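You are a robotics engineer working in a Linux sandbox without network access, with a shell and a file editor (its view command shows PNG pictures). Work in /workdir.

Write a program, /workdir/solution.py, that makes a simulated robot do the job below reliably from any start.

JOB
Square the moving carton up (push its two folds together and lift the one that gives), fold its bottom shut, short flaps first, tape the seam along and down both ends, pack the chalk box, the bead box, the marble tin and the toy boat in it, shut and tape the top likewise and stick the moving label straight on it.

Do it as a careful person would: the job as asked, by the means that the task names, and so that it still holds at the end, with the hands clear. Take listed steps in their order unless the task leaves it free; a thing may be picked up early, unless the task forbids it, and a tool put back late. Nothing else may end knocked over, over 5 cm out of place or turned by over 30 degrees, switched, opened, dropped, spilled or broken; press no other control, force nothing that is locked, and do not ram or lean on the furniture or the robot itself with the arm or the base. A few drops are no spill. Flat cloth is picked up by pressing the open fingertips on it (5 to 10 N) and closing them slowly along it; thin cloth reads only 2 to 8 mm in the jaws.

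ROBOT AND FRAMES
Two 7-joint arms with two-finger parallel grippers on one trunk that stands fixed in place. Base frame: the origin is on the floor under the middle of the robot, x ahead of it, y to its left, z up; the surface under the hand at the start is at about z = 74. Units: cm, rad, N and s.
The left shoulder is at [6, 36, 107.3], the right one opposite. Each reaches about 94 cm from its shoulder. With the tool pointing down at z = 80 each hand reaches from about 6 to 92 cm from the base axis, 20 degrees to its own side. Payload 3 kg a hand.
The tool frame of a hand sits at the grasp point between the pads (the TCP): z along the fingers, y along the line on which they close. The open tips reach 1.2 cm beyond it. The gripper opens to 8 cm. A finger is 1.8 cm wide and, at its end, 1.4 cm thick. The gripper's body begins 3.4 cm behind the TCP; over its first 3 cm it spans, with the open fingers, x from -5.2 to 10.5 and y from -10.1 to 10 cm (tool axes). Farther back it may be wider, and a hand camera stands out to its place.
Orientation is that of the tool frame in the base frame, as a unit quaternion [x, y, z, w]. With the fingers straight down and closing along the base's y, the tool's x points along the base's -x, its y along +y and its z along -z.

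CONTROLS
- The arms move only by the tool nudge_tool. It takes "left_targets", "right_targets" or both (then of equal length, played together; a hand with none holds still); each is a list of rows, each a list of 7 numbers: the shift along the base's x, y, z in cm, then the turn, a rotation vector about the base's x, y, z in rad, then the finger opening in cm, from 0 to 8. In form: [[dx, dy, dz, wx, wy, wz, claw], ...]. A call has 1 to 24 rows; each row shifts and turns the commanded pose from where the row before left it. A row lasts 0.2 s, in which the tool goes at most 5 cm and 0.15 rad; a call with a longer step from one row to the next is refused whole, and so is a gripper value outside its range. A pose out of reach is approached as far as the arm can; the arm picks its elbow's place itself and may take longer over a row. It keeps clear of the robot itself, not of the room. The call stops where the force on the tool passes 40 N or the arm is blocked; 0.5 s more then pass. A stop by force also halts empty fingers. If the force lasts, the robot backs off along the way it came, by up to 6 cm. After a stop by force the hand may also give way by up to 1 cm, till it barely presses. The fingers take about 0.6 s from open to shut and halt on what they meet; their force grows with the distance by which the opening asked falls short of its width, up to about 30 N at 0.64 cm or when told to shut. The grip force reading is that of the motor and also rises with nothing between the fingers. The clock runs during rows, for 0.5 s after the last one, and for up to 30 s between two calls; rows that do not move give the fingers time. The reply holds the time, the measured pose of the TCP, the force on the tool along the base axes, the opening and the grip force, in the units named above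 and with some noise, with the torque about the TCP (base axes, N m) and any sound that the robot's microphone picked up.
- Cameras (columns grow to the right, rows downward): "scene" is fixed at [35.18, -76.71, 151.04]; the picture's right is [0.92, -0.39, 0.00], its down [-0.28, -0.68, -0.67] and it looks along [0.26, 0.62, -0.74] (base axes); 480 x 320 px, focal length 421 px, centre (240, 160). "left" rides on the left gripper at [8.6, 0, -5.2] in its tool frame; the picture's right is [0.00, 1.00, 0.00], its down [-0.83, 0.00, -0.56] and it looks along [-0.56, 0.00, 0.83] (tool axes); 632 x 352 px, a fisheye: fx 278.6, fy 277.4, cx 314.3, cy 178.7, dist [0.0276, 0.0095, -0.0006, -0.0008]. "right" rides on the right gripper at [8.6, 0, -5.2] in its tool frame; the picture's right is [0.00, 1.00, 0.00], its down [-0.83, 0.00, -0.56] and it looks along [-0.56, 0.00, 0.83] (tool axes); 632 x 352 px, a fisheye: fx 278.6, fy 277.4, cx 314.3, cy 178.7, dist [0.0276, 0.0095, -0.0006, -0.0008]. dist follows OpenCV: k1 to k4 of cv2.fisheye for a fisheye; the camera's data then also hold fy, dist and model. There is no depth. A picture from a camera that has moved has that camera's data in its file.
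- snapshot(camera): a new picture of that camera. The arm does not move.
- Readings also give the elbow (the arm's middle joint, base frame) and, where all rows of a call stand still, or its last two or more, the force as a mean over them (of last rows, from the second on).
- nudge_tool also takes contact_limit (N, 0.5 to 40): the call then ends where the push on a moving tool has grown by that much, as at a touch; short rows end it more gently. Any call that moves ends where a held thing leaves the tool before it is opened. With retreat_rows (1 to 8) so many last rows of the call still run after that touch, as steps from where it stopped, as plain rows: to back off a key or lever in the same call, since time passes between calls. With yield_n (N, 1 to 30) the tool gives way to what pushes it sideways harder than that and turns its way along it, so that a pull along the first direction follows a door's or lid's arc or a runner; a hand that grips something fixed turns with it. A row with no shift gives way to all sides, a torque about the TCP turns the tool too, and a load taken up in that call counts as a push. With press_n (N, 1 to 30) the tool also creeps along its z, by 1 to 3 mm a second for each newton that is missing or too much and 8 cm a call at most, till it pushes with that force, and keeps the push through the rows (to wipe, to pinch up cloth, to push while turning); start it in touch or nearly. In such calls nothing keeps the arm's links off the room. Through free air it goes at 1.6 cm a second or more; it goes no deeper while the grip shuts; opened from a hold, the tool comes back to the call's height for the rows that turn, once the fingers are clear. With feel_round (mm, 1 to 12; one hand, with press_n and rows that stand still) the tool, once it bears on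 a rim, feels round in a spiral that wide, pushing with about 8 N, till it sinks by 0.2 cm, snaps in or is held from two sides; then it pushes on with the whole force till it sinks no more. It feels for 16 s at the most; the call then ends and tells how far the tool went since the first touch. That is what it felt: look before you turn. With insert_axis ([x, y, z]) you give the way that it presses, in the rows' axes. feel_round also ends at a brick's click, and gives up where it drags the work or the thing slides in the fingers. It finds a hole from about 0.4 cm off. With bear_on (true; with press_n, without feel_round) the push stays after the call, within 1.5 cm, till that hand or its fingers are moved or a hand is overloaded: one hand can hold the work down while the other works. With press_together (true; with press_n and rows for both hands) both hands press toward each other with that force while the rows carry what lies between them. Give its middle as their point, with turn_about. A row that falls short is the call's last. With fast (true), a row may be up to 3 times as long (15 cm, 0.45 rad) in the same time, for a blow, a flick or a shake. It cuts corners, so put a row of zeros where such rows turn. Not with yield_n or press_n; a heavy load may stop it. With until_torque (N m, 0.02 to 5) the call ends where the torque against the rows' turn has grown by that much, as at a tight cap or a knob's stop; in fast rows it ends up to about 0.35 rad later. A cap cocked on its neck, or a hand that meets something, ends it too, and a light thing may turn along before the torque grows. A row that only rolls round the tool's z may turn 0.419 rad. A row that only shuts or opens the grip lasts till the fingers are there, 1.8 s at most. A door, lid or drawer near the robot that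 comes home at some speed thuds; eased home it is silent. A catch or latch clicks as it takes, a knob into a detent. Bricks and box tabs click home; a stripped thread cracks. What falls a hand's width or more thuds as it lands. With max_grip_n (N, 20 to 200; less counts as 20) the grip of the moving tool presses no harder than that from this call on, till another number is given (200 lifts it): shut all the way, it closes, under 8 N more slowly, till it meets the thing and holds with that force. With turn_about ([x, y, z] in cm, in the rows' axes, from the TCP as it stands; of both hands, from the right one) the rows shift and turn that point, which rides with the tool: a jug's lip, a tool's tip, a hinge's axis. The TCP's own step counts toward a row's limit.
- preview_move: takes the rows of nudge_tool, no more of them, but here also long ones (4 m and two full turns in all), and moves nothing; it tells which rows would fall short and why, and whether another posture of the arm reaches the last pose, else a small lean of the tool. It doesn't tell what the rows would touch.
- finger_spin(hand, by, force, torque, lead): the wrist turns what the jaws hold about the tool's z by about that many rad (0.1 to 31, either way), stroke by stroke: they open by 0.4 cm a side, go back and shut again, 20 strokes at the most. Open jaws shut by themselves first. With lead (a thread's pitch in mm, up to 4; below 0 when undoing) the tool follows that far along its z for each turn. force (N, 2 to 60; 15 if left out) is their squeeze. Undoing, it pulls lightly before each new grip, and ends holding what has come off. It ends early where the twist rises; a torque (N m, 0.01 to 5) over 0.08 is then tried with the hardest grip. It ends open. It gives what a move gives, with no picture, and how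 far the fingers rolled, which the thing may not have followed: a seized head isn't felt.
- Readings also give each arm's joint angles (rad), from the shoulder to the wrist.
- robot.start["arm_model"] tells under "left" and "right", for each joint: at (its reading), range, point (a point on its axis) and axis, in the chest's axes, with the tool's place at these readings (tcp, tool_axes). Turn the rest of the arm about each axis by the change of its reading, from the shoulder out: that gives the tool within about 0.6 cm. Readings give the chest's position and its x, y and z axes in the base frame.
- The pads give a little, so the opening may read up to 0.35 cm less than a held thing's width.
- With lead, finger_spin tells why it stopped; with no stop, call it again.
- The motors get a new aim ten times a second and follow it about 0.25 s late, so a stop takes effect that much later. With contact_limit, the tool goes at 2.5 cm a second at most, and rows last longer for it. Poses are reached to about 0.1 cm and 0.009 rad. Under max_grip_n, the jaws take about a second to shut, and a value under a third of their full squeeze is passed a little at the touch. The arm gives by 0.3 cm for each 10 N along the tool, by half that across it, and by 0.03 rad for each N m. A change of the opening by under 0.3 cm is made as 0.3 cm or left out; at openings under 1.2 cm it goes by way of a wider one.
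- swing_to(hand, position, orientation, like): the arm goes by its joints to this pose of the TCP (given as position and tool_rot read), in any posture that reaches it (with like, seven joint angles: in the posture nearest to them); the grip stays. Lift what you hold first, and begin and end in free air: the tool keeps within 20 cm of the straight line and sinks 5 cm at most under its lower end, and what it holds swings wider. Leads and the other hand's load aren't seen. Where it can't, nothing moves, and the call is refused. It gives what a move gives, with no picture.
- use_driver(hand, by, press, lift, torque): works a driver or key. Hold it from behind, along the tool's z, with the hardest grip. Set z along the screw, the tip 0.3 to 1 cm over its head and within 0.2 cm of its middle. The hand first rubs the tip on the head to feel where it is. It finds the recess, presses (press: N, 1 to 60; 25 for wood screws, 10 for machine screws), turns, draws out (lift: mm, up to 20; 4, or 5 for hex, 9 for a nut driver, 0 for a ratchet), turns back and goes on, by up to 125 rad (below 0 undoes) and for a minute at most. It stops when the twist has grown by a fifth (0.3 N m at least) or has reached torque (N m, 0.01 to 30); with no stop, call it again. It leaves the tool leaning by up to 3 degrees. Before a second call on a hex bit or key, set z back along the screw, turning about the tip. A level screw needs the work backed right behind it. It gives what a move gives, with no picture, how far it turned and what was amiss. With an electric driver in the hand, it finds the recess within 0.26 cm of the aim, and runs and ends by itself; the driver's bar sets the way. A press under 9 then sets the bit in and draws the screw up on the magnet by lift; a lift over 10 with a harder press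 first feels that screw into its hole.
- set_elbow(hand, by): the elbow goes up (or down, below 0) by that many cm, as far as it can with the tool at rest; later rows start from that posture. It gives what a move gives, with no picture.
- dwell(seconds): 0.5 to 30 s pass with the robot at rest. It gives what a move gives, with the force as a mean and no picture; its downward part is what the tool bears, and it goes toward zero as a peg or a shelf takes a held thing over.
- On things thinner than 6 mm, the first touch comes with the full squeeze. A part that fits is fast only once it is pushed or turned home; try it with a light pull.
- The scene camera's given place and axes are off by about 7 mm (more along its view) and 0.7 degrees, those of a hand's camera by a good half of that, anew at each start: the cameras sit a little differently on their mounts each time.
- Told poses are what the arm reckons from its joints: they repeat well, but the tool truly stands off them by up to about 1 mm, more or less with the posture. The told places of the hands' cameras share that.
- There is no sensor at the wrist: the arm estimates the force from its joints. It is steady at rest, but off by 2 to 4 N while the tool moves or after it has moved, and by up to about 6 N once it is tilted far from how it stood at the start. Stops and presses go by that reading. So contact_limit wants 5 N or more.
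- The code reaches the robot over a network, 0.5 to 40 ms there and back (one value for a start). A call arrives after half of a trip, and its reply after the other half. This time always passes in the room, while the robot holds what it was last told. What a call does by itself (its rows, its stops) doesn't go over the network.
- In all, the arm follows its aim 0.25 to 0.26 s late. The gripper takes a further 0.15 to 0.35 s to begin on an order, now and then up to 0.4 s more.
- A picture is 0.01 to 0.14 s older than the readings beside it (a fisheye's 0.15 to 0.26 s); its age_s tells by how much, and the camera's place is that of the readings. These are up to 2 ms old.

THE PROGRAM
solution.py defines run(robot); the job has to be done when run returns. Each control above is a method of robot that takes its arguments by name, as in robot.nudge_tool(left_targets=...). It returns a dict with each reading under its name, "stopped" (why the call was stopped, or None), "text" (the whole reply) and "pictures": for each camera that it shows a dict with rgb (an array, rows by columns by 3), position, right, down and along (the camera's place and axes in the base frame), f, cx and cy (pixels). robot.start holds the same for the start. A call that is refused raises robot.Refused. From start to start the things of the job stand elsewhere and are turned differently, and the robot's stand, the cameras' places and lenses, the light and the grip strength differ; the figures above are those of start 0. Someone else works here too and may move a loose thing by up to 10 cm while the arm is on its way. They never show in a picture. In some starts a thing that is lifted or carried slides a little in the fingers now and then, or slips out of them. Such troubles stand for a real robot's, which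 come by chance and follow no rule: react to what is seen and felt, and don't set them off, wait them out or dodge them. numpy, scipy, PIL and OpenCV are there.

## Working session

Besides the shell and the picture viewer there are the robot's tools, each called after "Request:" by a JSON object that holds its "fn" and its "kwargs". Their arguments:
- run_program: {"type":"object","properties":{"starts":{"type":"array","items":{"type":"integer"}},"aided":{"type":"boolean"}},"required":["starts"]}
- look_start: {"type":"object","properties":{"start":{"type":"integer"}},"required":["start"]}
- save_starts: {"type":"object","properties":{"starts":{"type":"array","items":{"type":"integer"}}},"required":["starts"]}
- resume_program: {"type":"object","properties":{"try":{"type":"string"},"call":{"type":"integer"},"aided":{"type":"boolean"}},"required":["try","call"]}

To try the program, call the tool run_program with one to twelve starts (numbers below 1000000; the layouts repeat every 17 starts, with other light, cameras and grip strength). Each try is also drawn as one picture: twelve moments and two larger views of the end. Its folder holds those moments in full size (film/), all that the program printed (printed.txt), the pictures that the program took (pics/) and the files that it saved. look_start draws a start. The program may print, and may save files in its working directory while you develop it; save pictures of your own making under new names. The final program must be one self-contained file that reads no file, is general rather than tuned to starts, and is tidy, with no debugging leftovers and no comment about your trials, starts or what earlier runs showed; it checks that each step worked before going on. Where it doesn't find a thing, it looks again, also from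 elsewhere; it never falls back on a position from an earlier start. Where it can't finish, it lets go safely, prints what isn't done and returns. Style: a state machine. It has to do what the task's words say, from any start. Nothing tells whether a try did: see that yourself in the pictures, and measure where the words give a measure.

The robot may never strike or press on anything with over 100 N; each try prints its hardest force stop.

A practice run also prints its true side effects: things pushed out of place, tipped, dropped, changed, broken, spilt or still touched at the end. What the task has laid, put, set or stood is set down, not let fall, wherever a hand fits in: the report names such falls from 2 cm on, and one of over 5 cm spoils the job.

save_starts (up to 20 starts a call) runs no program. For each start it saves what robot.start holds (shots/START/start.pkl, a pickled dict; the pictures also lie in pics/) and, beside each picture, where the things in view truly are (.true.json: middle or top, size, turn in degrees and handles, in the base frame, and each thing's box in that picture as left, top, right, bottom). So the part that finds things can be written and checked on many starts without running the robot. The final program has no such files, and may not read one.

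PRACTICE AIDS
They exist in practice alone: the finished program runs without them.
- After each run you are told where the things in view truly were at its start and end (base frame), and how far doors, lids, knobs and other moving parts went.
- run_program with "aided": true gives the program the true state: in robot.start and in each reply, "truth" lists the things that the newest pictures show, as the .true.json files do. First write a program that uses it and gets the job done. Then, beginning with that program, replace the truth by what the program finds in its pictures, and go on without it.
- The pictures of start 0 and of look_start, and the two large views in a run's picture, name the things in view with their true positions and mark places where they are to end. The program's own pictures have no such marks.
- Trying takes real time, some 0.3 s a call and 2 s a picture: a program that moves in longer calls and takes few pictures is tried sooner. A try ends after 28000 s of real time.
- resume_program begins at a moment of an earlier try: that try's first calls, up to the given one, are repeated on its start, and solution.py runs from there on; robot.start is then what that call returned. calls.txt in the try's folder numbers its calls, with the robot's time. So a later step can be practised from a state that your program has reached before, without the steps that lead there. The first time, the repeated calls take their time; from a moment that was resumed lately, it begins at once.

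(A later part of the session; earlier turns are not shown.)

```bash
cd /workdir && cat src/d_view.py
```

```text
# ---------------------------------------------------------------- pictures

# Hue, its spread, and the least and most saturation, of the log colour ratios against the white table.
COLOURS = {"card": (57, 13, 0.17, 0.62), "yellow": (79, 11, 0.25, 0.9), "brown": (36, 13, 0.15, 0.45),
           "blue": (-133, 22, 0.25, 3), "purple": (-64, 25, 0.25, 3), "red": (3, 20, 0.45, 3),
           "teal": (-178, 22, 0.25, 3), "green": (151, 18, 0.4, 3), "roll": (57, 14, 0.55, 3)}


class Camera:
    """What is learnt about a hand's camera: its white, and a shift and turn of its mount in its own axes."""

    def __init__(self):
        self.white, self.mount = None, np.zeros(6)


class View:
    """A picture from a hand's camera."""

    def __init__(self, camera, picture, pose, opening):
        self.camera, self.position = camera, np.array(picture["position"], float)
        self.axes = Rotation.from_matrix(np.column_stack([picture[k] for k in ("right", "down", "along")])).as_matrix()
        self.focal, self.centre = vec(picture["f"], picture["fy"]), vec(picture["cx"], picture["cy"])
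        self.lens = np.r_[np.array(picture["dist"], float)[::-1], 1]
        self.rgb = cv2.GaussianBlur(np.asarray(picture["rgb"], np.float32), (0, 0), 0.8)
        self.free = self.unblocked(pose, opening)
        light = np.log(self.rgb + 4)
        self.tint = np.dstack([light[..., 0] - light[..., 1], light[..., 1] - light[..., 2], light[..., 1]])
        if camera.white is None:
            table = self.sample(self.tint, self.project(grid(vec(65, 0, TABLE), 30, 50, 1))).reshape(-1, 3)
            table = table[(np.hypot(*(table[:, :2] - vec(0.04, 0.09)).T) < 0.2) & (np.abs(table[:, 2] - 4.5) < 1.03)]
            if len(table) < 50:
                raise Trouble("the table is not in view")
            camera.white = np.median(table[table[:, 2] >= np.median(table[:, 2])], 0).astype(np.float32)
        self.tint -= camera.white

    def unblocked(self, pose, opening):
        """Where the picture shows neither the hand itself nor the lens's rim."""
        free = np.zeros(self.rgb.shape[:2], np.uint8)
        cv2.circle(free, tuple(map(int, self.centre)), int(self.focal[0] * 1.1), 1, -1)
        free[-22:] = free[:3] = 0
        for side in (-1, 1):
            finger = [(x, side * (opening / 2 + y), z) for x in (-1.1, 1.1) for y, z in
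                      ((-0.2, 1.35), (1.6, 1.35), (-0.2, -1.2), (3.3, -2), (0.3, -3.4), (4.5, -3.4))]
            corners = self.project(pose[0] + np.array(finger) @ pose[1].T).astype(np.int32)
            cv2.fillConvexPoly(free, cv2.convexHull(corners), 0)
        return cv2.erode(free, np.ones((9, 9), np.uint8)).astype(np.float32)

    def eye(self, mount=None):
        mount = self.camera.mount if mount is None else mount
        return self.position + self.axes @ mount[:3], self.axes @ Rotation.from_rotvec(mount[3:]).as_matrix()

    def project(self, points, mount=None):
        position, axes = self.eye(mount)
        d = (points - position) @ axes
        off = np.hypot(d[..., 0], d[..., 1]) + 1e-9
        angle = np.minimum(np.arctan2(off, d[..., 2]), 1.6)
        return self.centre + self.focal * d[..., :2] * (angle * np.polyval(self.lens, angle ** 2) / off)[..., None]

    def rays(self, pixels):
        d = (pixels - self.centre) / self.focal
        angle = bent = np.linalg.norm(d, axis=-1, keepdims=True) + 1e-9
        for _ in range(5):
            angle = bent / np.polyval(self.lens, angle ** 2)
        return np.concatenate([d * np.sin(angle) / bent, np.cos(angle)], -1) @ self.eye()[1].T

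    @staticmethod
    def sample(image, pixels):
        where = pixels.reshape(len(pixels), -1, 2).astype(np.float32)
        return cv2.remap(image, where, None, cv2.INTER_LINEAR).reshape(pixels.shape[:-1] + image.shape[2:])

    def like(self, colour):
        """How much each pixel has a colour, from 0 to 1."""
        strength = np.hypot(self.tint[..., 0], self.tint[..., 1])
        if colour == "white":
            return np.clip((0.2 - strength) / 0.1, 0, 1) * np.clip((self.tint[..., 2] + 0.9) / 0.5, 0, 1)
        if colour == "label":
            return np.minimum(1, self.like("white") + self.like("green"))
        hue, spread, least, most = COLOURS[colour]
        off = wrap(np.degrees(np.arctan2(self.tint[..., 1], self.tint[..., 0])) - hue) / spread
        return (np.clip((strength - least) / 0.12 + 0.5, 0, 1) * np.clip((most - strength) / 0.12 + 0.5, 0, 1)
                / (1 + off ** 4)).astype(np.float32)


def grid(middle, half_x, half_y, cell):
    x, y = np.meshgrid(np.arange(-half_x, half_x + 0.01, cell), np.arange(-half_y, half_y + 0.01, cell))
    return middle + np.stack([x, y, 0 * x], -1)


def find_patch(views, colour, size, middle, reach, cell, plain=True):
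    """The place, and how well it is filled, of the level rectangle of a size that best covers a colour."""
    points = grid(middle, reach, reach, cell)
    pixels = [view.project(points) for view in views]
    seen = [view.sample(view.free, at) for view, at in zip(views, pixels)]
    score = sum(s * view.sample(1.2 * view.like(colour) - 0.2 - 0.6 * plain * view.like("white"), at)
                for view, at, s in zip(views, pixels, seen))
    score = score / np.maximum(sum(seen), 1)
    best, centre = (-1, None), ((len(points) - 1) / 2,) * 2
    for yaw in range(-90, 90, 3):
        spin = cv2.getRotationMatrix2D(centre, yaw, 1)
        filled = cv2.blur(cv2.warpAffine(score, spin, score.shape), [int(s / cell) | 1 for s in size])
        _, most, _, at = cv2.minMaxLoc(filled)
        if most > best[0]:
            best = most, Place(*middle[:2], yaw).moved(*(np.array(at) - centre) * cell)
    return best[1], best[0]


# ---------------------------------------------------------------- fitting shapes to outlines
# A shape is an array of slabs, each a corner and three edges.

def block(x, y, z):
    return np.array([[(x[0], y[0], z[0]), (x[1] - x[0]) * X, (y[1] - y[0]) * Y, (z[1] - z[0]) * UP]])


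def disc(x, y, radius, z):
    bar = block(0.978 * radius * vec(-1, 1), 0.262 * radius * vec(-1, 1), z)
    return np.concatenate([posed(bar, (vec(x, y, 0), turn(UP, yaw))) for yaw in range(0, 180, 30)])


def posed(slabs, pose):
    return slabs @ pose[1].T + np.outer(vec(1, 0, 0, 0), pose[0])


def level(slabs, height, x, y, yaw):
    return posed(slabs, Place(x, y, yaw).pose(height))


def covered(view, slabs, pixels):
    """Whether the rays through some pixels meet any of the slabs."""
    own = np.linalg.inv(slabs[:, 1:])
    start = np.einsum("si,sij->sj", view.eye()[0] - slabs[:, 0], own)[:, None]
    along = np.einsum("ni,sij->snj", view.rays(pixels), own) + 1e-12
    first, second = -start / along, (1 - start) / along
    return (np.minimum(first, second).max(2) < np.maximum(first, second).min(2)).any(0)


def on_slabs(slabs, index, shares):
    return slabs[index, 0] + np.einsum("ni,nij->nj", shares, slabs[index, 1:])


def outline(view, slabs, spacing):
    """Points of a shape's outline in a view: their slab, their place on it, their pixel and the outward direction."""
    eyes = np.einsum("si,sij->sj", view.eye()[0] - slabs[:, 0], np.linalg.inv(slabs[:, 1:]))
    found = []
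    for i, eye in enumerate(eyes):
        facing = eye < 0, eye > 1
        for k, m, n in ((0, 1, 2), (1, 2, 0), (2, 0, 1)):
            count = int(np.linalg.norm(slabs[i, k + 1]) / spacing)
            for s, t in ((0, 0), (0, 1), (1, 0), (1, 1)):
                if count and facing[s][m] != facing[t][n]:
                    rows = np.zeros((count, 7))
                    rows[:, [0, 1 + m, 1 + n, 4 + k]] = i, s, t, 1
                    rows[:, 1 + k] = (np.arange(count) + 0.5) / count
                    found.append(rows)
    found = np.concatenate(found)
    index, shares, edge = found[:, 0].astype(int), found[:, 1:4], found[:, 4:]
    pixels = view.project(on_slabs(slabs, index, shares))
    along = view.project(on_slabs(slabs, index, shares + 0.01 * edge)) - pixels
    inward = view.project(on_slabs(slabs, index, shares + 0.05 * (0.5 - shares) * (1 - edge))) - pixels
    normals = along[:, ::-1] * vec(1, -1) / (np.linalg.norm(along, axis=1, keepdims=True) + 1e-9)
    normals *= -np.sign((normals * inward).sum(1, keepdims=True))
    keep = (view.sample(view.free, pixels) > 0.9) & ~covered(view, slabs, pixels + 2.5 * normals)
    return index[keep], shares[keep], pixels[keep], normals[keep]


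def edges(view, like, pixels, normals, reach):
    """How far outward from each pixel a colour ends, and how clearly."""
    offsets = np.arange(-reach - 4, reach + 4.1, 0.5)
    lines = pixels[:, None] + normals[:, None] * offsets[:, None]
    colour, rgb = view.sample(like, lines), view.sample(view.rgb, lines)
    step = (colour[:, :-16] + colour[:, 3:-13] - colour[:, 13:-3] - colour[:, 16:]) / 2
    step *= view.sample(view.free, lines)[:, 8:-8]
    sharp = np.linalg.norm(rgb[:, 6:-10] - rgb[:, 10:-6], axis=2)
    best = np.argmax(step * np.sqrt(sharp) * (1 - 0.4 * np.abs(offsets[8:-8]) / reach), 1)
    return offsets[8:-8][best], np.clip(step[np.arange(len(best)), best], 0, 1)


class Fit:
    """Values of a shape that make its outline meet the ends of a colour in some views."""

    def __init__(self, shape, colour, views, values, spread, spacing=0.8):
        self.shape, self.views, self.spacing = shape, views, spacing
        self.likes = [view.like(colour) for view in views]
        self.prior, self.spread = np.array(values, float), np.array(spread, float)
        self.values, self.pairs, self.agreement = self.prior, [], 0.0

    @property
    def place(self):
        return Place(*self.values[:3])

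    def match(self, reach):
        slabs, self.pairs, agree = self.shape(*self.values), [], [np.zeros(12)]
        for view, like in zip(self.views, self.likes):
            index, shares, pixels, normals = outline(view, slabs, self.spacing)
            if len(index):
                offset, weight = edges(view, like, pixels, normals, reach)
                self.pairs.append((view, index, shares, pixels + offset[:, None] * normals, normals, weight))
                agree.append((np.abs(offset) < 2.1) & (weight > 0.25))
        self.agreement = np.concatenate(agree).mean()

    def search(self, reach, swing):
        """Takes the first three values, a level place, to the best within a distance and an angle."""
        slabs, middle = self.shape(*self.values), vec(*self.values[:2], 0)
        shifts, yaws = grid(0 * UP, reach, reach, 0.8).reshape(-1, 1, 3), np.arange(-swing, swing + 1, 5)
        score = np.zeros((len(yaws), len(shifts)))
        for view, like in zip(self.views, self.likes):
            index, shares, _, normals = outline(view, slabs, 2 * self.spacing)
            for row, yaw in zip(score, yaws if len(index) else ()):
                pixels = view.project((on_slabs(slabs, index, shares) - middle) @ turn(UP, yaw).T + middle + shifts)
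                step = view.sample(like, pixels - 7 * normals) - view.sample(like, pixels + 7 * normals)
                row += (step * view.sample(view.free, pixels)).sum(1)
        i, j = np.unravel_index(np.argmax(score), score.shape)
        self.prior = self.values = np.r_[self.values[:3] + vec(*shifts[j, 0, :2], yaws[i]), self.values[3:]]
        return self

    def misses(self, values, mounts, scale):
        slabs, out = self.shape(*values), [(values - self.prior) / self.spread * 3]
        for view, index, shares, pixels, normals, weight in self.pairs:
            miss = ((view.project(on_slabs(slabs, index, shares), mounts.get(view.camera)) - pixels) * normals).sum(1)
            out.append(weight * np.sign(miss) * scale * np.sqrt(np.log1p((miss / scale) ** 2)))
        return np.concatenate(out)


def settle(fits, reaches=(14, 8, 4, 4), cameras=()):
    """Refines some fits together, and with them the mounts of some cameras."""
    play = vec(0.27, 0.27, 0.27, 0.005, 0.005, 0.005)
    cuts = np.cumsum([len(fit.values) for fit in fits] + [6] * len(cameras))[:-1]
    for reach in reaches:
        def misses(values):
            parts = np.split(values, cuts)
            mounts = {camera: part * play for camera, part in zip(cameras, parts[len(fits):])}
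            return np.concatenate([fit.misses(part, mounts, reach / 4) for fit, part in zip(fits, parts)]
                                  + [3 * part for part in parts[len(fits):]])

        for fit in fits:
            fit.match(reach)
        start = np.concatenate([fit.values for fit in fits] + [camera.mount / play for camera in cameras])
        parts = np.split(least_squares(misses, start, max_nfev=6, x_scale="jac").x, cuts)
        for fit, part in zip(fits, parts):
            fit.values = part
        for camera, part in zip(cameras, parts[len(fits):]):
            camera.mount = part * play
    for fit in fits:
        fit.match(4)
    return fits[0]


# ---------------------------------------------------------------- the shapes of the things

def carton(origin, u, v, shear, first=(0, 0, 0, 0), second=(0, 0, 0, 0)):
    """Walls and flaps round the carton's middle; u is along a long wall. The flaps' angles are inward from straight."""
    w = np.cross(u, v)
    long, short = 22 * u, 15 * (cos(shear) * u + sin(shear) * v)
    corner, slabs = origin - (long + short) / 2, []
    for i, side in enumerate((long, short, -long, -short)):
        out = unit(np.cross(side, w))
        slabs.append([corner - WALL / 2 * w, side, CARD * out, WALL * w])
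        for end, angle in ((w, first[i]), (-w, second[i])):
            thick = CARD * (out * cos(angle) + end * sin(angle))
            slabs.append([corner + (WALL * end + 0.5 * unit(side) + CARD * out - thick) / 2, side - 0.5 * unit(side),
                          thick, FLAP * (end * cos(angle) - out * sin(angle))])
        corner = corner + side
    return np.array(slabs)


def lying_carton(x, y, yaw, shear=2):
    """Placed by its left fold."""
    fold = Place(x, y, yaw)
    return carton(fold(11 + 7.5 * cos(shear), 0, CARD + 7.5 * sin(shear)), fold.a, UP, shear)


def flat_carton(x, y, yaw):
    return lying_carton(*Place(x, y, yaw)(-18.5)[:2], yaw)


def standing_carton(bottom_up, x, y, yaw, shear, *flaps):
    """The upper flaps are in the order of their sides: b, -a, -b, a."""
    box = Place(x, y, yaw)
    middle = box(0, 0, RIM[bottom_up] - WALL / 2)
    return carton(middle, -box.a, -box.b, shear, flaps, [0 if bottom_up else 90] * 4)


board = partial(level, block((-17.5, 17.5), (-15, 15), (0, BOARD)), 0)

# The label has its green band toward x. The fingertips hold it at NIP, which is its origin while it is held.
LABEL, FEEDER, NIP = block((-5.7, 5.7), (-3.8, 3.8), (-0.02, 0)), 8.6, -3.9
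BAND = block((2.85 - NIP, 5.7 - NIP), (-3.8, 3.8), (-0.02, 0))
LABEL_GRIP = -1.2 * X, tool(X, -Y)

# The gun's frame has its origin where the handle is held, x toward the roller and z along the roll's axis.
GUN = np.concatenate([block((-10.3, 2.6), (-1, 1), (-1.8, 1.2)), disc(8.4, 2.67, 3.7, (2.3, 2.6))])
GUN_HEIGHT, ROLLER = 4.0, vec(19.05, -3.3, 0)
GUN_GRIP = np.zeros(3), turn(Y, -27) @ np.diag([1.0, -1, -1])
GUN_POINTS = np.array([ROLLER, (8.4, 8.2, 0), (-10.3, 0, 0)]) @ GUN_GRIP[1]


# A toy is held with the TCP at a height over its foot; its slot is where the TCP goes in the carton: a, b, z, and the
# hand's roll and lean, which keep its body and camera off the rim.
Toy = namedtuple("Toy", "name colour size slabs grip slot")
HULL = np.concatenate([block((-4.2, 3.2), (-2, 2), (0, 1.7)), [[(0.4, 0, 0), (2.8, -2, 0), (2.8, 2, 0), 1.7 * UP]]])
TOYS = (Toy("chalk box", "blue", (9.2, 5.4), block((-4.6, 4.6), (-2.7, 2.7), (0, 2.6)), 2.4, (0, -0.8, 2.95, 0, 22)),
        Toy("bead box", "purple", (7.8, 5), block((-3.9, 3.9), (-2.5, 2.5), (0, 3.4)), 3.3, (6.2, 0.8, 4.9, 23, 11)),
        Toy("marble tin", "red", (5.4, 5.4), disc(0, 0, 2.7, (0, 3.5)), 3.4, (-6.1, 0.8, 5.2, -21, 11)),
        Toy("toy boat", "teal", (8.6, 4), HULL, 1.8, (0, -0.3, 4.85, 0, 16)))
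```

```bash
cd /workdir && cat src/e_eyes.py src/z_dev.py dev/main.py dev/mk.py dev/lg.sh dev/lib.py dev/ed.py
```

```text
# ---------------------------------------------------------------- finding things

class Eyes:
    def __init__(self, arms):
        self.arms = arms
        self.cameras = {hand: Camera() for hand in HANDS}
        self.first, self.boards = [], {}

    def look(self, hands=HANDS):
        arms = self.arms
        return [View(self.cameras[hand], arms.picture(hand), arms.pose(hand), arms.opening(hand)) for hand in hands]

    def layout(self, views):
        """Fits of the flat carton and of both boards."""
        fits = []
        for shape, colour, size in ((flat_carton, "card", (37, 25)), (board, "yellow", (35, 30)),
                                    (board, "brown", (35, 30))):
            place, filled = find_patch(views, colour, size, vec(65, 0, TABLE + 1), 72, 0.6)
            if filled < 0.15:
                raise Trouble("nothing %s is in view" % colour)
            fits.append(Fit(shape, colour, views, (place.x, place.y, place.yaw), (9, 9, 30), 1))
        settle(fits, (10, 6))
        return fits

    @staticmethod
    def by_slots(flat, views):
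        """The flat carton's place, headed away from the fold that is nearer to its upper slots."""
        def darkness(place):
            points = np.array([[place(a - 3.5, side * b, 1) for a in np.arange(-2, 2.1, 0.2)]
                               for side in (-1, 1) for b in np.arange(6, 12, 0.5)])
            light = np.concatenate([view.sample(view.tint[..., 2], at)[view.sample(view.free, at).min(1) > 0.9]
                                    for view, at in ((view, view.project(points)) for view in views)])
            return np.mean(np.median(light, 1) - light.min(1)) if len(light) else 0.15

        return max((flat, flat.moved(yaw=180)), key=darkness).facing(-90, 360)

    def survey(self):
        self.first = self.look()
        return self.layout(self.first)[0].place

    def calibrate(self):
        """Looks a second time with the hands turned, which shows how the cameras sit on their mounts."""
        views = self.first + self.look()
        fits = self.layout(views)
        settle(fits, (6, 4, 4), list(self.cameras.values()))
        if min(fit.agreement for fit in fits) < 0.55 or fits[0].agreement < 0.7:
            raise Trouble("the views of the table disagree")
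        self.boards = {"yellow": fits[1].place, "brown": fits[2].place}
        return self.by_slots(fits[0].place, views), self.front(), self.lane()

    def front(self):
        return self.boards["brown"].x - 17.5

    def lane(self):
        """The free stretch of y between the near halves of the boards."""
        rim = np.array([(17.5 * a, 15 * b) for s in np.linspace(-1, 1, 40) for t in (-1, 1) for a, b in ((s, t), (t, s))])
        brown, yellow = (np.array([self.boards[name](*p) for p in rim]) for name in ("brown", "yellow"))
        return brown[brown[:, 0] < self.front() + 18, 1].max(), yellow[yellow[:, 0] < self.front() + 18, 1].min()

    @staticmethod
    def locate(what, shape, colour, views, values, spread, enough=0.6, spacing=0.8):
        """Fits a shape where it is expected or, failing that, somewhere round there."""
        best = None
        for reach, swing in ((0, 0), (3, 10), (12, 40)):
            fit = Fit(shape, colour, views, values, spread, spacing)
            settle([fit.search(reach, swing) if reach else fit])
            best = fit if best is None or fit.agreement > best.agreement else best
            if best.agreement > enough + 0.15:
                break
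        if best.agreement < enough:
            raise Trouble("the %s is not where it should be" % what)
        return best

    def flat(self, guess):
        views, yellow = self.look(), self.boards["yellow"]
        self.boards["yellow"] = self.locate("toys' board", board, "yellow", views, yellow.values, (3, 3, 5), 0.4).place
        return self.locate("carton", flat_carton, "card", views, guess.values, (9, 9, 30)).place, self.lane()

    def tube(self, fold):
        fit = self.locate("carton", lying_carton, "card", self.look([LEFT]), (*fold.values, 50), (5, 5, 10, 5))
        return fit.place, fit.values[3]

    def box(self, hands, guess, bottom_up, shear, flaps):
        fit = self.locate("carton", partial(standing_carton, bottom_up), "card", self.look(hands),
                          (*guess.values, shear, *flaps), (3, 3, 10, 10, 15, 15, 15, 15), 0.3)
        return fit.place, fit.values[3], fit.values[4:]

    def gun(self, views, around):
        handle, _ = find_patch(views, "red", (13, 2.6), around(0, 0, GUN_HEIGHT + 1), 24, 0.4)
        fits = [Fit(partial(level, GUN, GUN_HEIGHT), "red", views, way.moved(a=3.9).values, (3, 3, 10), 0.6)
                for way in (handle, handle.moved(yaw=180))]
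        best = max((settle([fit.search(2, 10)]) for fit in fits), key=lambda fit: fit.agreement)
        if best.agreement < 0.6:
            raise Trouble("the tape gun is not in view")
        return best.place

    def gun_in_hand(self):
        """The gun's pose in the right hand's axes: it can slide along the pads and turn between them."""
        def held(along, up, pitch):
            return compose(inverse(GUN_GRIP), (vec(along, 0, up), turn(Y, pitch)))

        hand = self.arms.pose(RIGHT)
        fit = Fit(lambda *slip: posed(GUN, compose(hand, held(*slip))), "red", self.look([RIGHT]), (0, 0, 0),
                  (2, 2, 10), 0.25)
        if settle([fit], (40, 20, 8, 4)).agreement < 0.3:
            raise Trouble("the tape gun is not seen in the hand")
        return held(*fit.values)

    def floor(self, place):
        """The height of what a thing at a place lies on."""
        return BOARD * any((np.abs(board.local(place())[:2]) < (18, 15.5)).all() for board in self.boards.values())

    def toy(self, toy, around, reach):
        """A toy's place, if the left hand's camera sees it near a place."""
        views = self.look([LEFT])
        place, filled = find_patch(views, toy.colour, toy.size, around(0, 0, BOARD + toy.grip), reach, 0.3, False)
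        if filled > 0.15:
            shape = partial(level, toy.slabs, self.floor(place))
            fit = max((settle([Fit(shape, toy.colour, views, way.values, (3, 3, 20), 0.35).search(1.6, 15)])
                       for way in (place, place.moved(yaw=180))), key=lambda fit: fit.agreement)
            if fit.agreement > 0.45:
                return fit.place
        return None

    @staticmethod
    def label(views, around, height):
        """The place of the label that lies flat at a height, and how well its outline shows."""
        band, filled = find_patch(views, "green", (2.8, 7.6), around(0, 0, height), 20, 0.3, False)
        if filled < 0.15:
            raise Trouble("the label is not in view")
        fit = max((settle([Fit(partial(level, LABEL, height), "label", views, way.moved(a=-4.3).values, (3, 3, 20), 0.4)
                          .search(0.8, 10)]) for way in (band, band.moved(yaw=180))), key=lambda fit: fit.agreement)
        return fit.place, fit.agreement

    def label_in_hand(self):
        """The label's pose in the right hand's axes."""
        def held(along, aside, twist):
            return compose(inverse(LABEL_GRIP), (vec(along, aside, 0), turn(UP, twist)))

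        hand = self.arms.pose(RIGHT)
        fit = Fit(lambda *slip: posed(posed(BAND, (0 * X, turn(Y, slip[3]))), compose(hand, held(*slip[:3]))), "green",
                  self.look([LEFT]), (0, 0, 0, 9), (1, 2, 15, 4), 0.25)
        if settle([fit], (40, 20, 8, 4)).agreement < 0.5:
            raise Trouble("the label is not seen in the hand")
        return held(*fit.values[:3])
# ---- dev only
import pickle, json, time, traceback
np.set_printoptions(precision=1, suppress=True, linewidth=220)
_log=open('log.txt','w')
def log(*a): _log.write(' '.join(str(x) for x in a)+'\n'); _log.flush()
TRUTH={}; NCALL=[0]; QUIET=[False]
def _f(v): return '['+' '.join('%.1f'%x for x in v)+']'
_call=Arms.call
def _logged(self,name,**kw):
    try: rep=_call(self,name,**kw)
    except Exception as e: log('REFUSED',name,e); raise
    NCALL[0]+=1
    if name=='snapshot':
        for t in rep.get('truth') or []: TRUTH[t['name']]=dict(t,n=NCALL[0])
        return rep
    hs=[h for h in HANDS if h+'_targets' in kw or kw.get('hand')==h]
    ex=[l for l in rep['text'].split('\n') if not l.startswith(('t:','left_','right_','chest','left joints','right joints','stops so far'))]
    if not QUIET[0] or ex and not ex[0].startswith('heard'):
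        log('#%d %.0fs%s'%(NCALL[0],rep['t'],' sw' if name=='swing_to' else ''),*['%s%s F%s o%.1f q%s'%(h[0].upper(),_f(self.pose(h)[0]),_f(self.force(h)),self.opening(h),_f(self.joints(h))) for h in hs],' | '.join(ex)[:200])
    return rep
Arms.call=_logged
import sys
def _pic(self,cam,_o=Arms.picture):
    pic=_o(self,cam); tr=self.readings.get('truth'); name='%03d_%s_%s'%(NCALL[0],STATE[0],cam[0])
    pickle.dump({'pic':pic,'truth':tr,'state':{k:v for k,v in self.readings.items() if k.startswith(('left','right','t'))and k!='truth'}},open(name+'.pkl','wb')); cv2.imwrite(name+'.png',pic['rgb'][:,:,::-1]); return pic
Arms.picture=_pic; STATE=['']
def tell(*keys):
    for n,t in TRUTH.items():
        if any(k in n for k in keys) and t['n']>=NCALL[0]-1: log('   T',n,{k:v for k,v in t.items() if k in('centre','top','yaw','tilt','now','handles')})
def angles():
    c=TRUTH.get('moving carton'); i=TRUTH.get('moving carton inside'); new=lambda t:t and t['n']>=NCALL[0]-1
    log('   A',' '.join('%s=%.0f'%(''.join(w[0] for w in n.split()[2:]),t['now']) for n,t in sorted(TRUTH.items()) if 'now' in t and new(t) and abs(t['now'])>1.5), new(c) and (c['centre'],c['yaw'],c['tilt']), new(i) and i['top'])
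def _settle(fits,*a,_o=settle,**k):
    r=_o(fits,*a,**k); log('   fit',*['%s %.2f'%(_f(f.values),f.agreement) for f in fits]); return r
settle=_settle
def _wrapeyes(name):
    o=getattr(Eyes,name)
    def w(self,*a,**k):
        try: return o(self,*a,**k)
        finally: angles()
    setattr(Eyes,name,w)
for _n in ('calibrate','flat','tube','box'): _wrapeyes(_n)
def _gih(self,_o=Eyes.gun_in_hand):
    r=_o(self); t=TRUTH.get('red tape gun')
    if t and t['n']>=NCALL[0]-1:
        g=compose(self.arms.pose(RIGHT),r); log('   gun err centre',_f(g[0]+g[1]@vec(5,1.67,0)-t['centre']),'handle',_f(g[0]+g[1]@vec(-4.4,0,0)-t['handles'][0]))
    return r
Eyes.gun_in_hand=_gih
def _gun(self,*a,_o=Eyes.gun):
    r=_o(self,*a); log('   gun centre',_f(r(5,1.67)),'%.1f'%r.yaw); tell('gun'); return r
Eyes.gun=_gun
def _toy(self,toy,*a,_o=Eyes.toy):
    r=_o(self,toy,*a); log('   toy',r and _f(r.values)); tell(toy.name); return r
Eyes.toy=_toy
def _pack(self,_o=Job.pack_toy):
    try: return _o(self)
    finally: tell('chalk','bead','tin','boat'); angles()
Job.pack_toy=_pack
def _look(self,*a,_o=Eyes.look):
    r=_o(self,*a)
    if 'label' in STATE[0]: tell('moving label')
    return r
Eyes.look=_look

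RENAME={'find_toy':'take_toy'}
def run(robot):
    import base64
    job=Job(robot); state='survey'
    for t in robot.start.get('truth') or []: TRUTH[t['name']]=dict(t,n=0)
    if CHECK:
        ck=pickle.loads(base64.b64decode(CHECK)); state=ck['state']; NCALL[0]=ck['n']; TRUTH.update(ck['truth'])
        un=lambda v:Place(*v[1:]) if isinstance(v,tuple) and len(v)==4 and isinstance(v[0],str) and v[0]=='Place' else {k:un(x) for k,x in v.items()} if isinstance(v,dict) else v
        job.__dict__.update(un(ck['job'])); job.toys=[t for t in TOYS if t.name in ck.get('toys',[t.name])]; state=RENAME.get(state,state); job.arms.aim,job.arms.claw=ck['aim'],ck['claw']; [job.eyes.cameras[h].__dict__.update(ck['cams'][h]) for h in HANDS]; job.eyes.__dict__.update(un(ck['eyes']))
    else: pickle.dump(robot.start,open('start.pkl','wb'))
    pk=lambda v:('Place',v.x,v.y,v.yaw) if isinstance(v,Place) else {k:pk(x) for k,x in v.items() if k not in('arms','eyes','toys')} if isinstance(v,dict) else v
    while state:
        STATE[0]=state; log('==',state,NCALL[0],'%.0fs'%job.arms.readings['t'])
        pickle.dump(dict(toys=[t.name for t in job.toys],state=state,n=NCALL[0],truth=TRUTH,job=pk(job.__dict__),cams={h:c.__dict__ for h,c in job.eyes.cameras.items()},eyes=pk({k:v for k,v in job.eyes.__dict__.items() if k not in('cameras','first','fits')}),aim=job.arms.aim,claw=job.arms.claw),open('ck_%03d_%s.pkl'%(NCALL[0],state),'wb'))
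        if state==STOP or not hasattr(job,state): break
        try: state=job.step(state) if hasattr(job,'step') else getattr(job,state)()
        except Exception: log(traceback.format_exc()[-900:]); break
#!/usr/bin/env python3
# mk.py [stop=STATE] [from=RUN:STATE[:k]] [extra files]
import sys,glob,base64,os,py_compile
os.chdir('/workdir'); o=dict(a.split('=') for a in sys.argv[1:] if '=' in a); extra=[a for a in sys.argv[1:] if '=' not in a]
ck=''
if 'from' in o:
    r,st,*k=o['from'].split(':'); d=glob.glob('runs/%s*'%r)[0]; f=sorted(glob.glob(d+'/ck_*_%s.pkl'%st),key=lambda f:int(os.path.basename(f).split('_')[1]))[int(k[0]) if k else -1]
    ck=base64.b64encode(open(f,'rb').read()).decode(); print('resume',os.path.basename(d),int(os.path.basename(f).split('_')[1]))
src=''.join(open(f).read() for f in sorted(glob.glob('src/[a-y]_*.py'))+['src/z_dev.py']+extra+['dev/main.py'])
open('solution.py','w').write(src+'\nSTOP=%r\nCHECK=%r\n'%(o.get('stop'),ck)); py_compile.compile('solution.py',doraise=True)
#!/bin/bash
# lg.sh RUN STARTS FROMSTATE [n]
r=$1; for s in $2; do echo "--- $s"; sed -n "/== $3/,\$p" /workdir/runs/${r}_start$s/log.txt | grep -v '^  File\|^      \|^    [a-z^~]\|^Traceback' | tail -n ${4:-200} | sed "${Q:-s/ q\[[^]]*\]//g}; s/ (the readings are.*//; s/, approached as far as the arm can//" | cut -c1-${W:-200}; done
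import glob,sys,os,pickle,json
exec(''.join(open(f).read() for f in sorted(glob.glob('/workdir/src/[a-y]_*.py'))))
np.set_printoptions(precision=1, suppress=True, linewidth=220)
def best(hand,poses):
    q=postures(hand,poses[0])
    if not len(q): return -9,None,None
    r,e=follow(hand,q,poses); i=np.argmax(r); return r[i],q[i],e[i]
def rd(f): return pickle.load(open(f,'rb'))
def cams(): return {h:Camera() for h in HANDS}
def view(f,C):
    d=rd(f); n=os.path.basename(f)[:-4]; h=LEFT if (n[-1]=='l' or n[0]=='l') else RIGHT; st=d['state']
    v=View(C[h],d['pic'],(np.array(st[h+'_position']),Rotation.from_quat(st[h+'_tool_rot']).as_matrix()),st[h+'_opening']); v.truth={t['name']:t for t in d['truth'] or []}; v.state=st; v.file=f; v.hand=h; v.raw=d['pic']['rgb']
    return v
def draw(v,fits,k=1):
    im=(v.raw*(.55+.45*v.free[...,None])).astype(np.uint8); im=cv2.resize(im,None,fx=k,fy=k,interpolation=cv2.INTER_CUBIC)
    for f in fits:
        for vv,index,shares,pix,nor,w in f.pairs:
            if vv is v:
                m=v.project(on_slabs(f.shape(*f.values),index,shares)); ok=(np.linalg.norm(m-pix,axis=1)<2.1)&(w>.25)
                for p,o in zip(m,ok): cv2.circle(im,tuple(int((x+.5)*k*16-8) for x in p),12,(0,255,0) if o else (255,0,0),-1,cv2.LINE_AA,4)
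    return im
def layout(s):
    """all that is known of a layout at its start"""
    T={}
    fs=[f for k in range(s%17,400,17) for f in glob.glob('/workdir/shots/%d/pics/*.true.json'%k)]
    for f in fs:
        for t in json.load(open(f))['things']: T[t['name']]=t
    for k in range(s%17,400,17):
        for f in glob.glob('/workdir/runs/*_start%d/[lr][12].pkl'%k)+glob.glob('/workdir/runs/*_start%d/00?_survey*.pkl'%k):
            try:
                for t in rd(f)['truth'] or []: T.setdefault(t['name'],t)
            except Exception: pass
    return T
def show(ims,cols=2,scale=1):
    ims=[cv2.resize(i,None,fx=scale,fy=scale,interpolation=cv2.INTER_AREA if scale<1 else cv2.INTER_CUBIC) for i in ims]
    H=max(i.shape[0] for i in ims); W=max(i.shape[1] for i in ims); out=np.zeros((-(-len(ims)//cols)*H,cols*W,3),np.uint8)
    for k,i in enumerate(ims): out[k//cols*H:k//cols*H+i.shape[0],k%cols*W:k%cols*W+i.shape[1]]=i if i.ndim==3 else i[...,None]
    cv2.imwrite('/workdir/tmp/m.png',out[...,::-1])
def start_of(f): return int(f.split('_start')[1].split('/')[0])
def runviews(d,pat='*'):
    """views of a run with the cameras as calibrated there"""
    d=glob.glob('/workdir/runs/%s*'%d)[0]; ck=rd(sorted(glob.glob(d+'/ck_*.pkl'))[-1]); C=cams()
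    for h in HANDS: C[h].__dict__.update(ck['cams'][h])
    return [view(f,C) for f in sorted(glob.glob(d+'/[0-9]*_%s.pkl'%pat))]
def ortho(v,P,z,ar,br,res=20):
    A,B=np.meshgrid(np.arange(ar[0],ar[1],1/res),np.arange(br[1],br[0],-1/res))
    im=v.sample(v.raw,v.project(P(0,0,z)+A[...,None]*P.a+B[...,None]*P.b)).copy(); ov=im.copy()
    for a in range(int(np.ceil(ar[0])),int(ar[1])+1):
        x=int((a-ar[0])*res); cv2.line(ov,(x,0),(x,9999),(0,255,255),1)
        if a%2==0: cv2.putText(im,str(a),(x+1,10),0,.35,(0,0,255),1); cv2.putText(ov,str(a),(x+1,10),0,.35,(0,0,255),1)
    for b in range(int(np.ceil(br[0])),int(br[1])+1):
        y=int((br[1]-b)*res); cv2.line(ov,(0,y),(9999,y),(0,255,255),1)
        if b%2==0: cv2.putText(im,str(b),(1,y-1),0,.35,(0,0,255),1); cv2.putText(ov,str(b),(1,y-1),0,.35,(0,0,255),1)
    return cv2.addWeighted(im,.8,ov,.2,0)
def sub(f,a,b,n=1):
    f='/workdir/src/'+f+'.py'; s=open(f).read(); assert s.count(a)>=1,(f,a); open(f,'w').write(s.replace(a,b) if n==0 else s.replace(a,b,n))
def cut(f,a,b,new):
    f='/workdir/src/'+f+'.py'; s=open(f).read(); i=s.index(a); j=s.index(b,i) if b else len(s); open(f,'w').write(s[:i]+new+s[j:])
def add(f,new):
    open('/workdir/src/'+f+'.py','a').write(new)
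```

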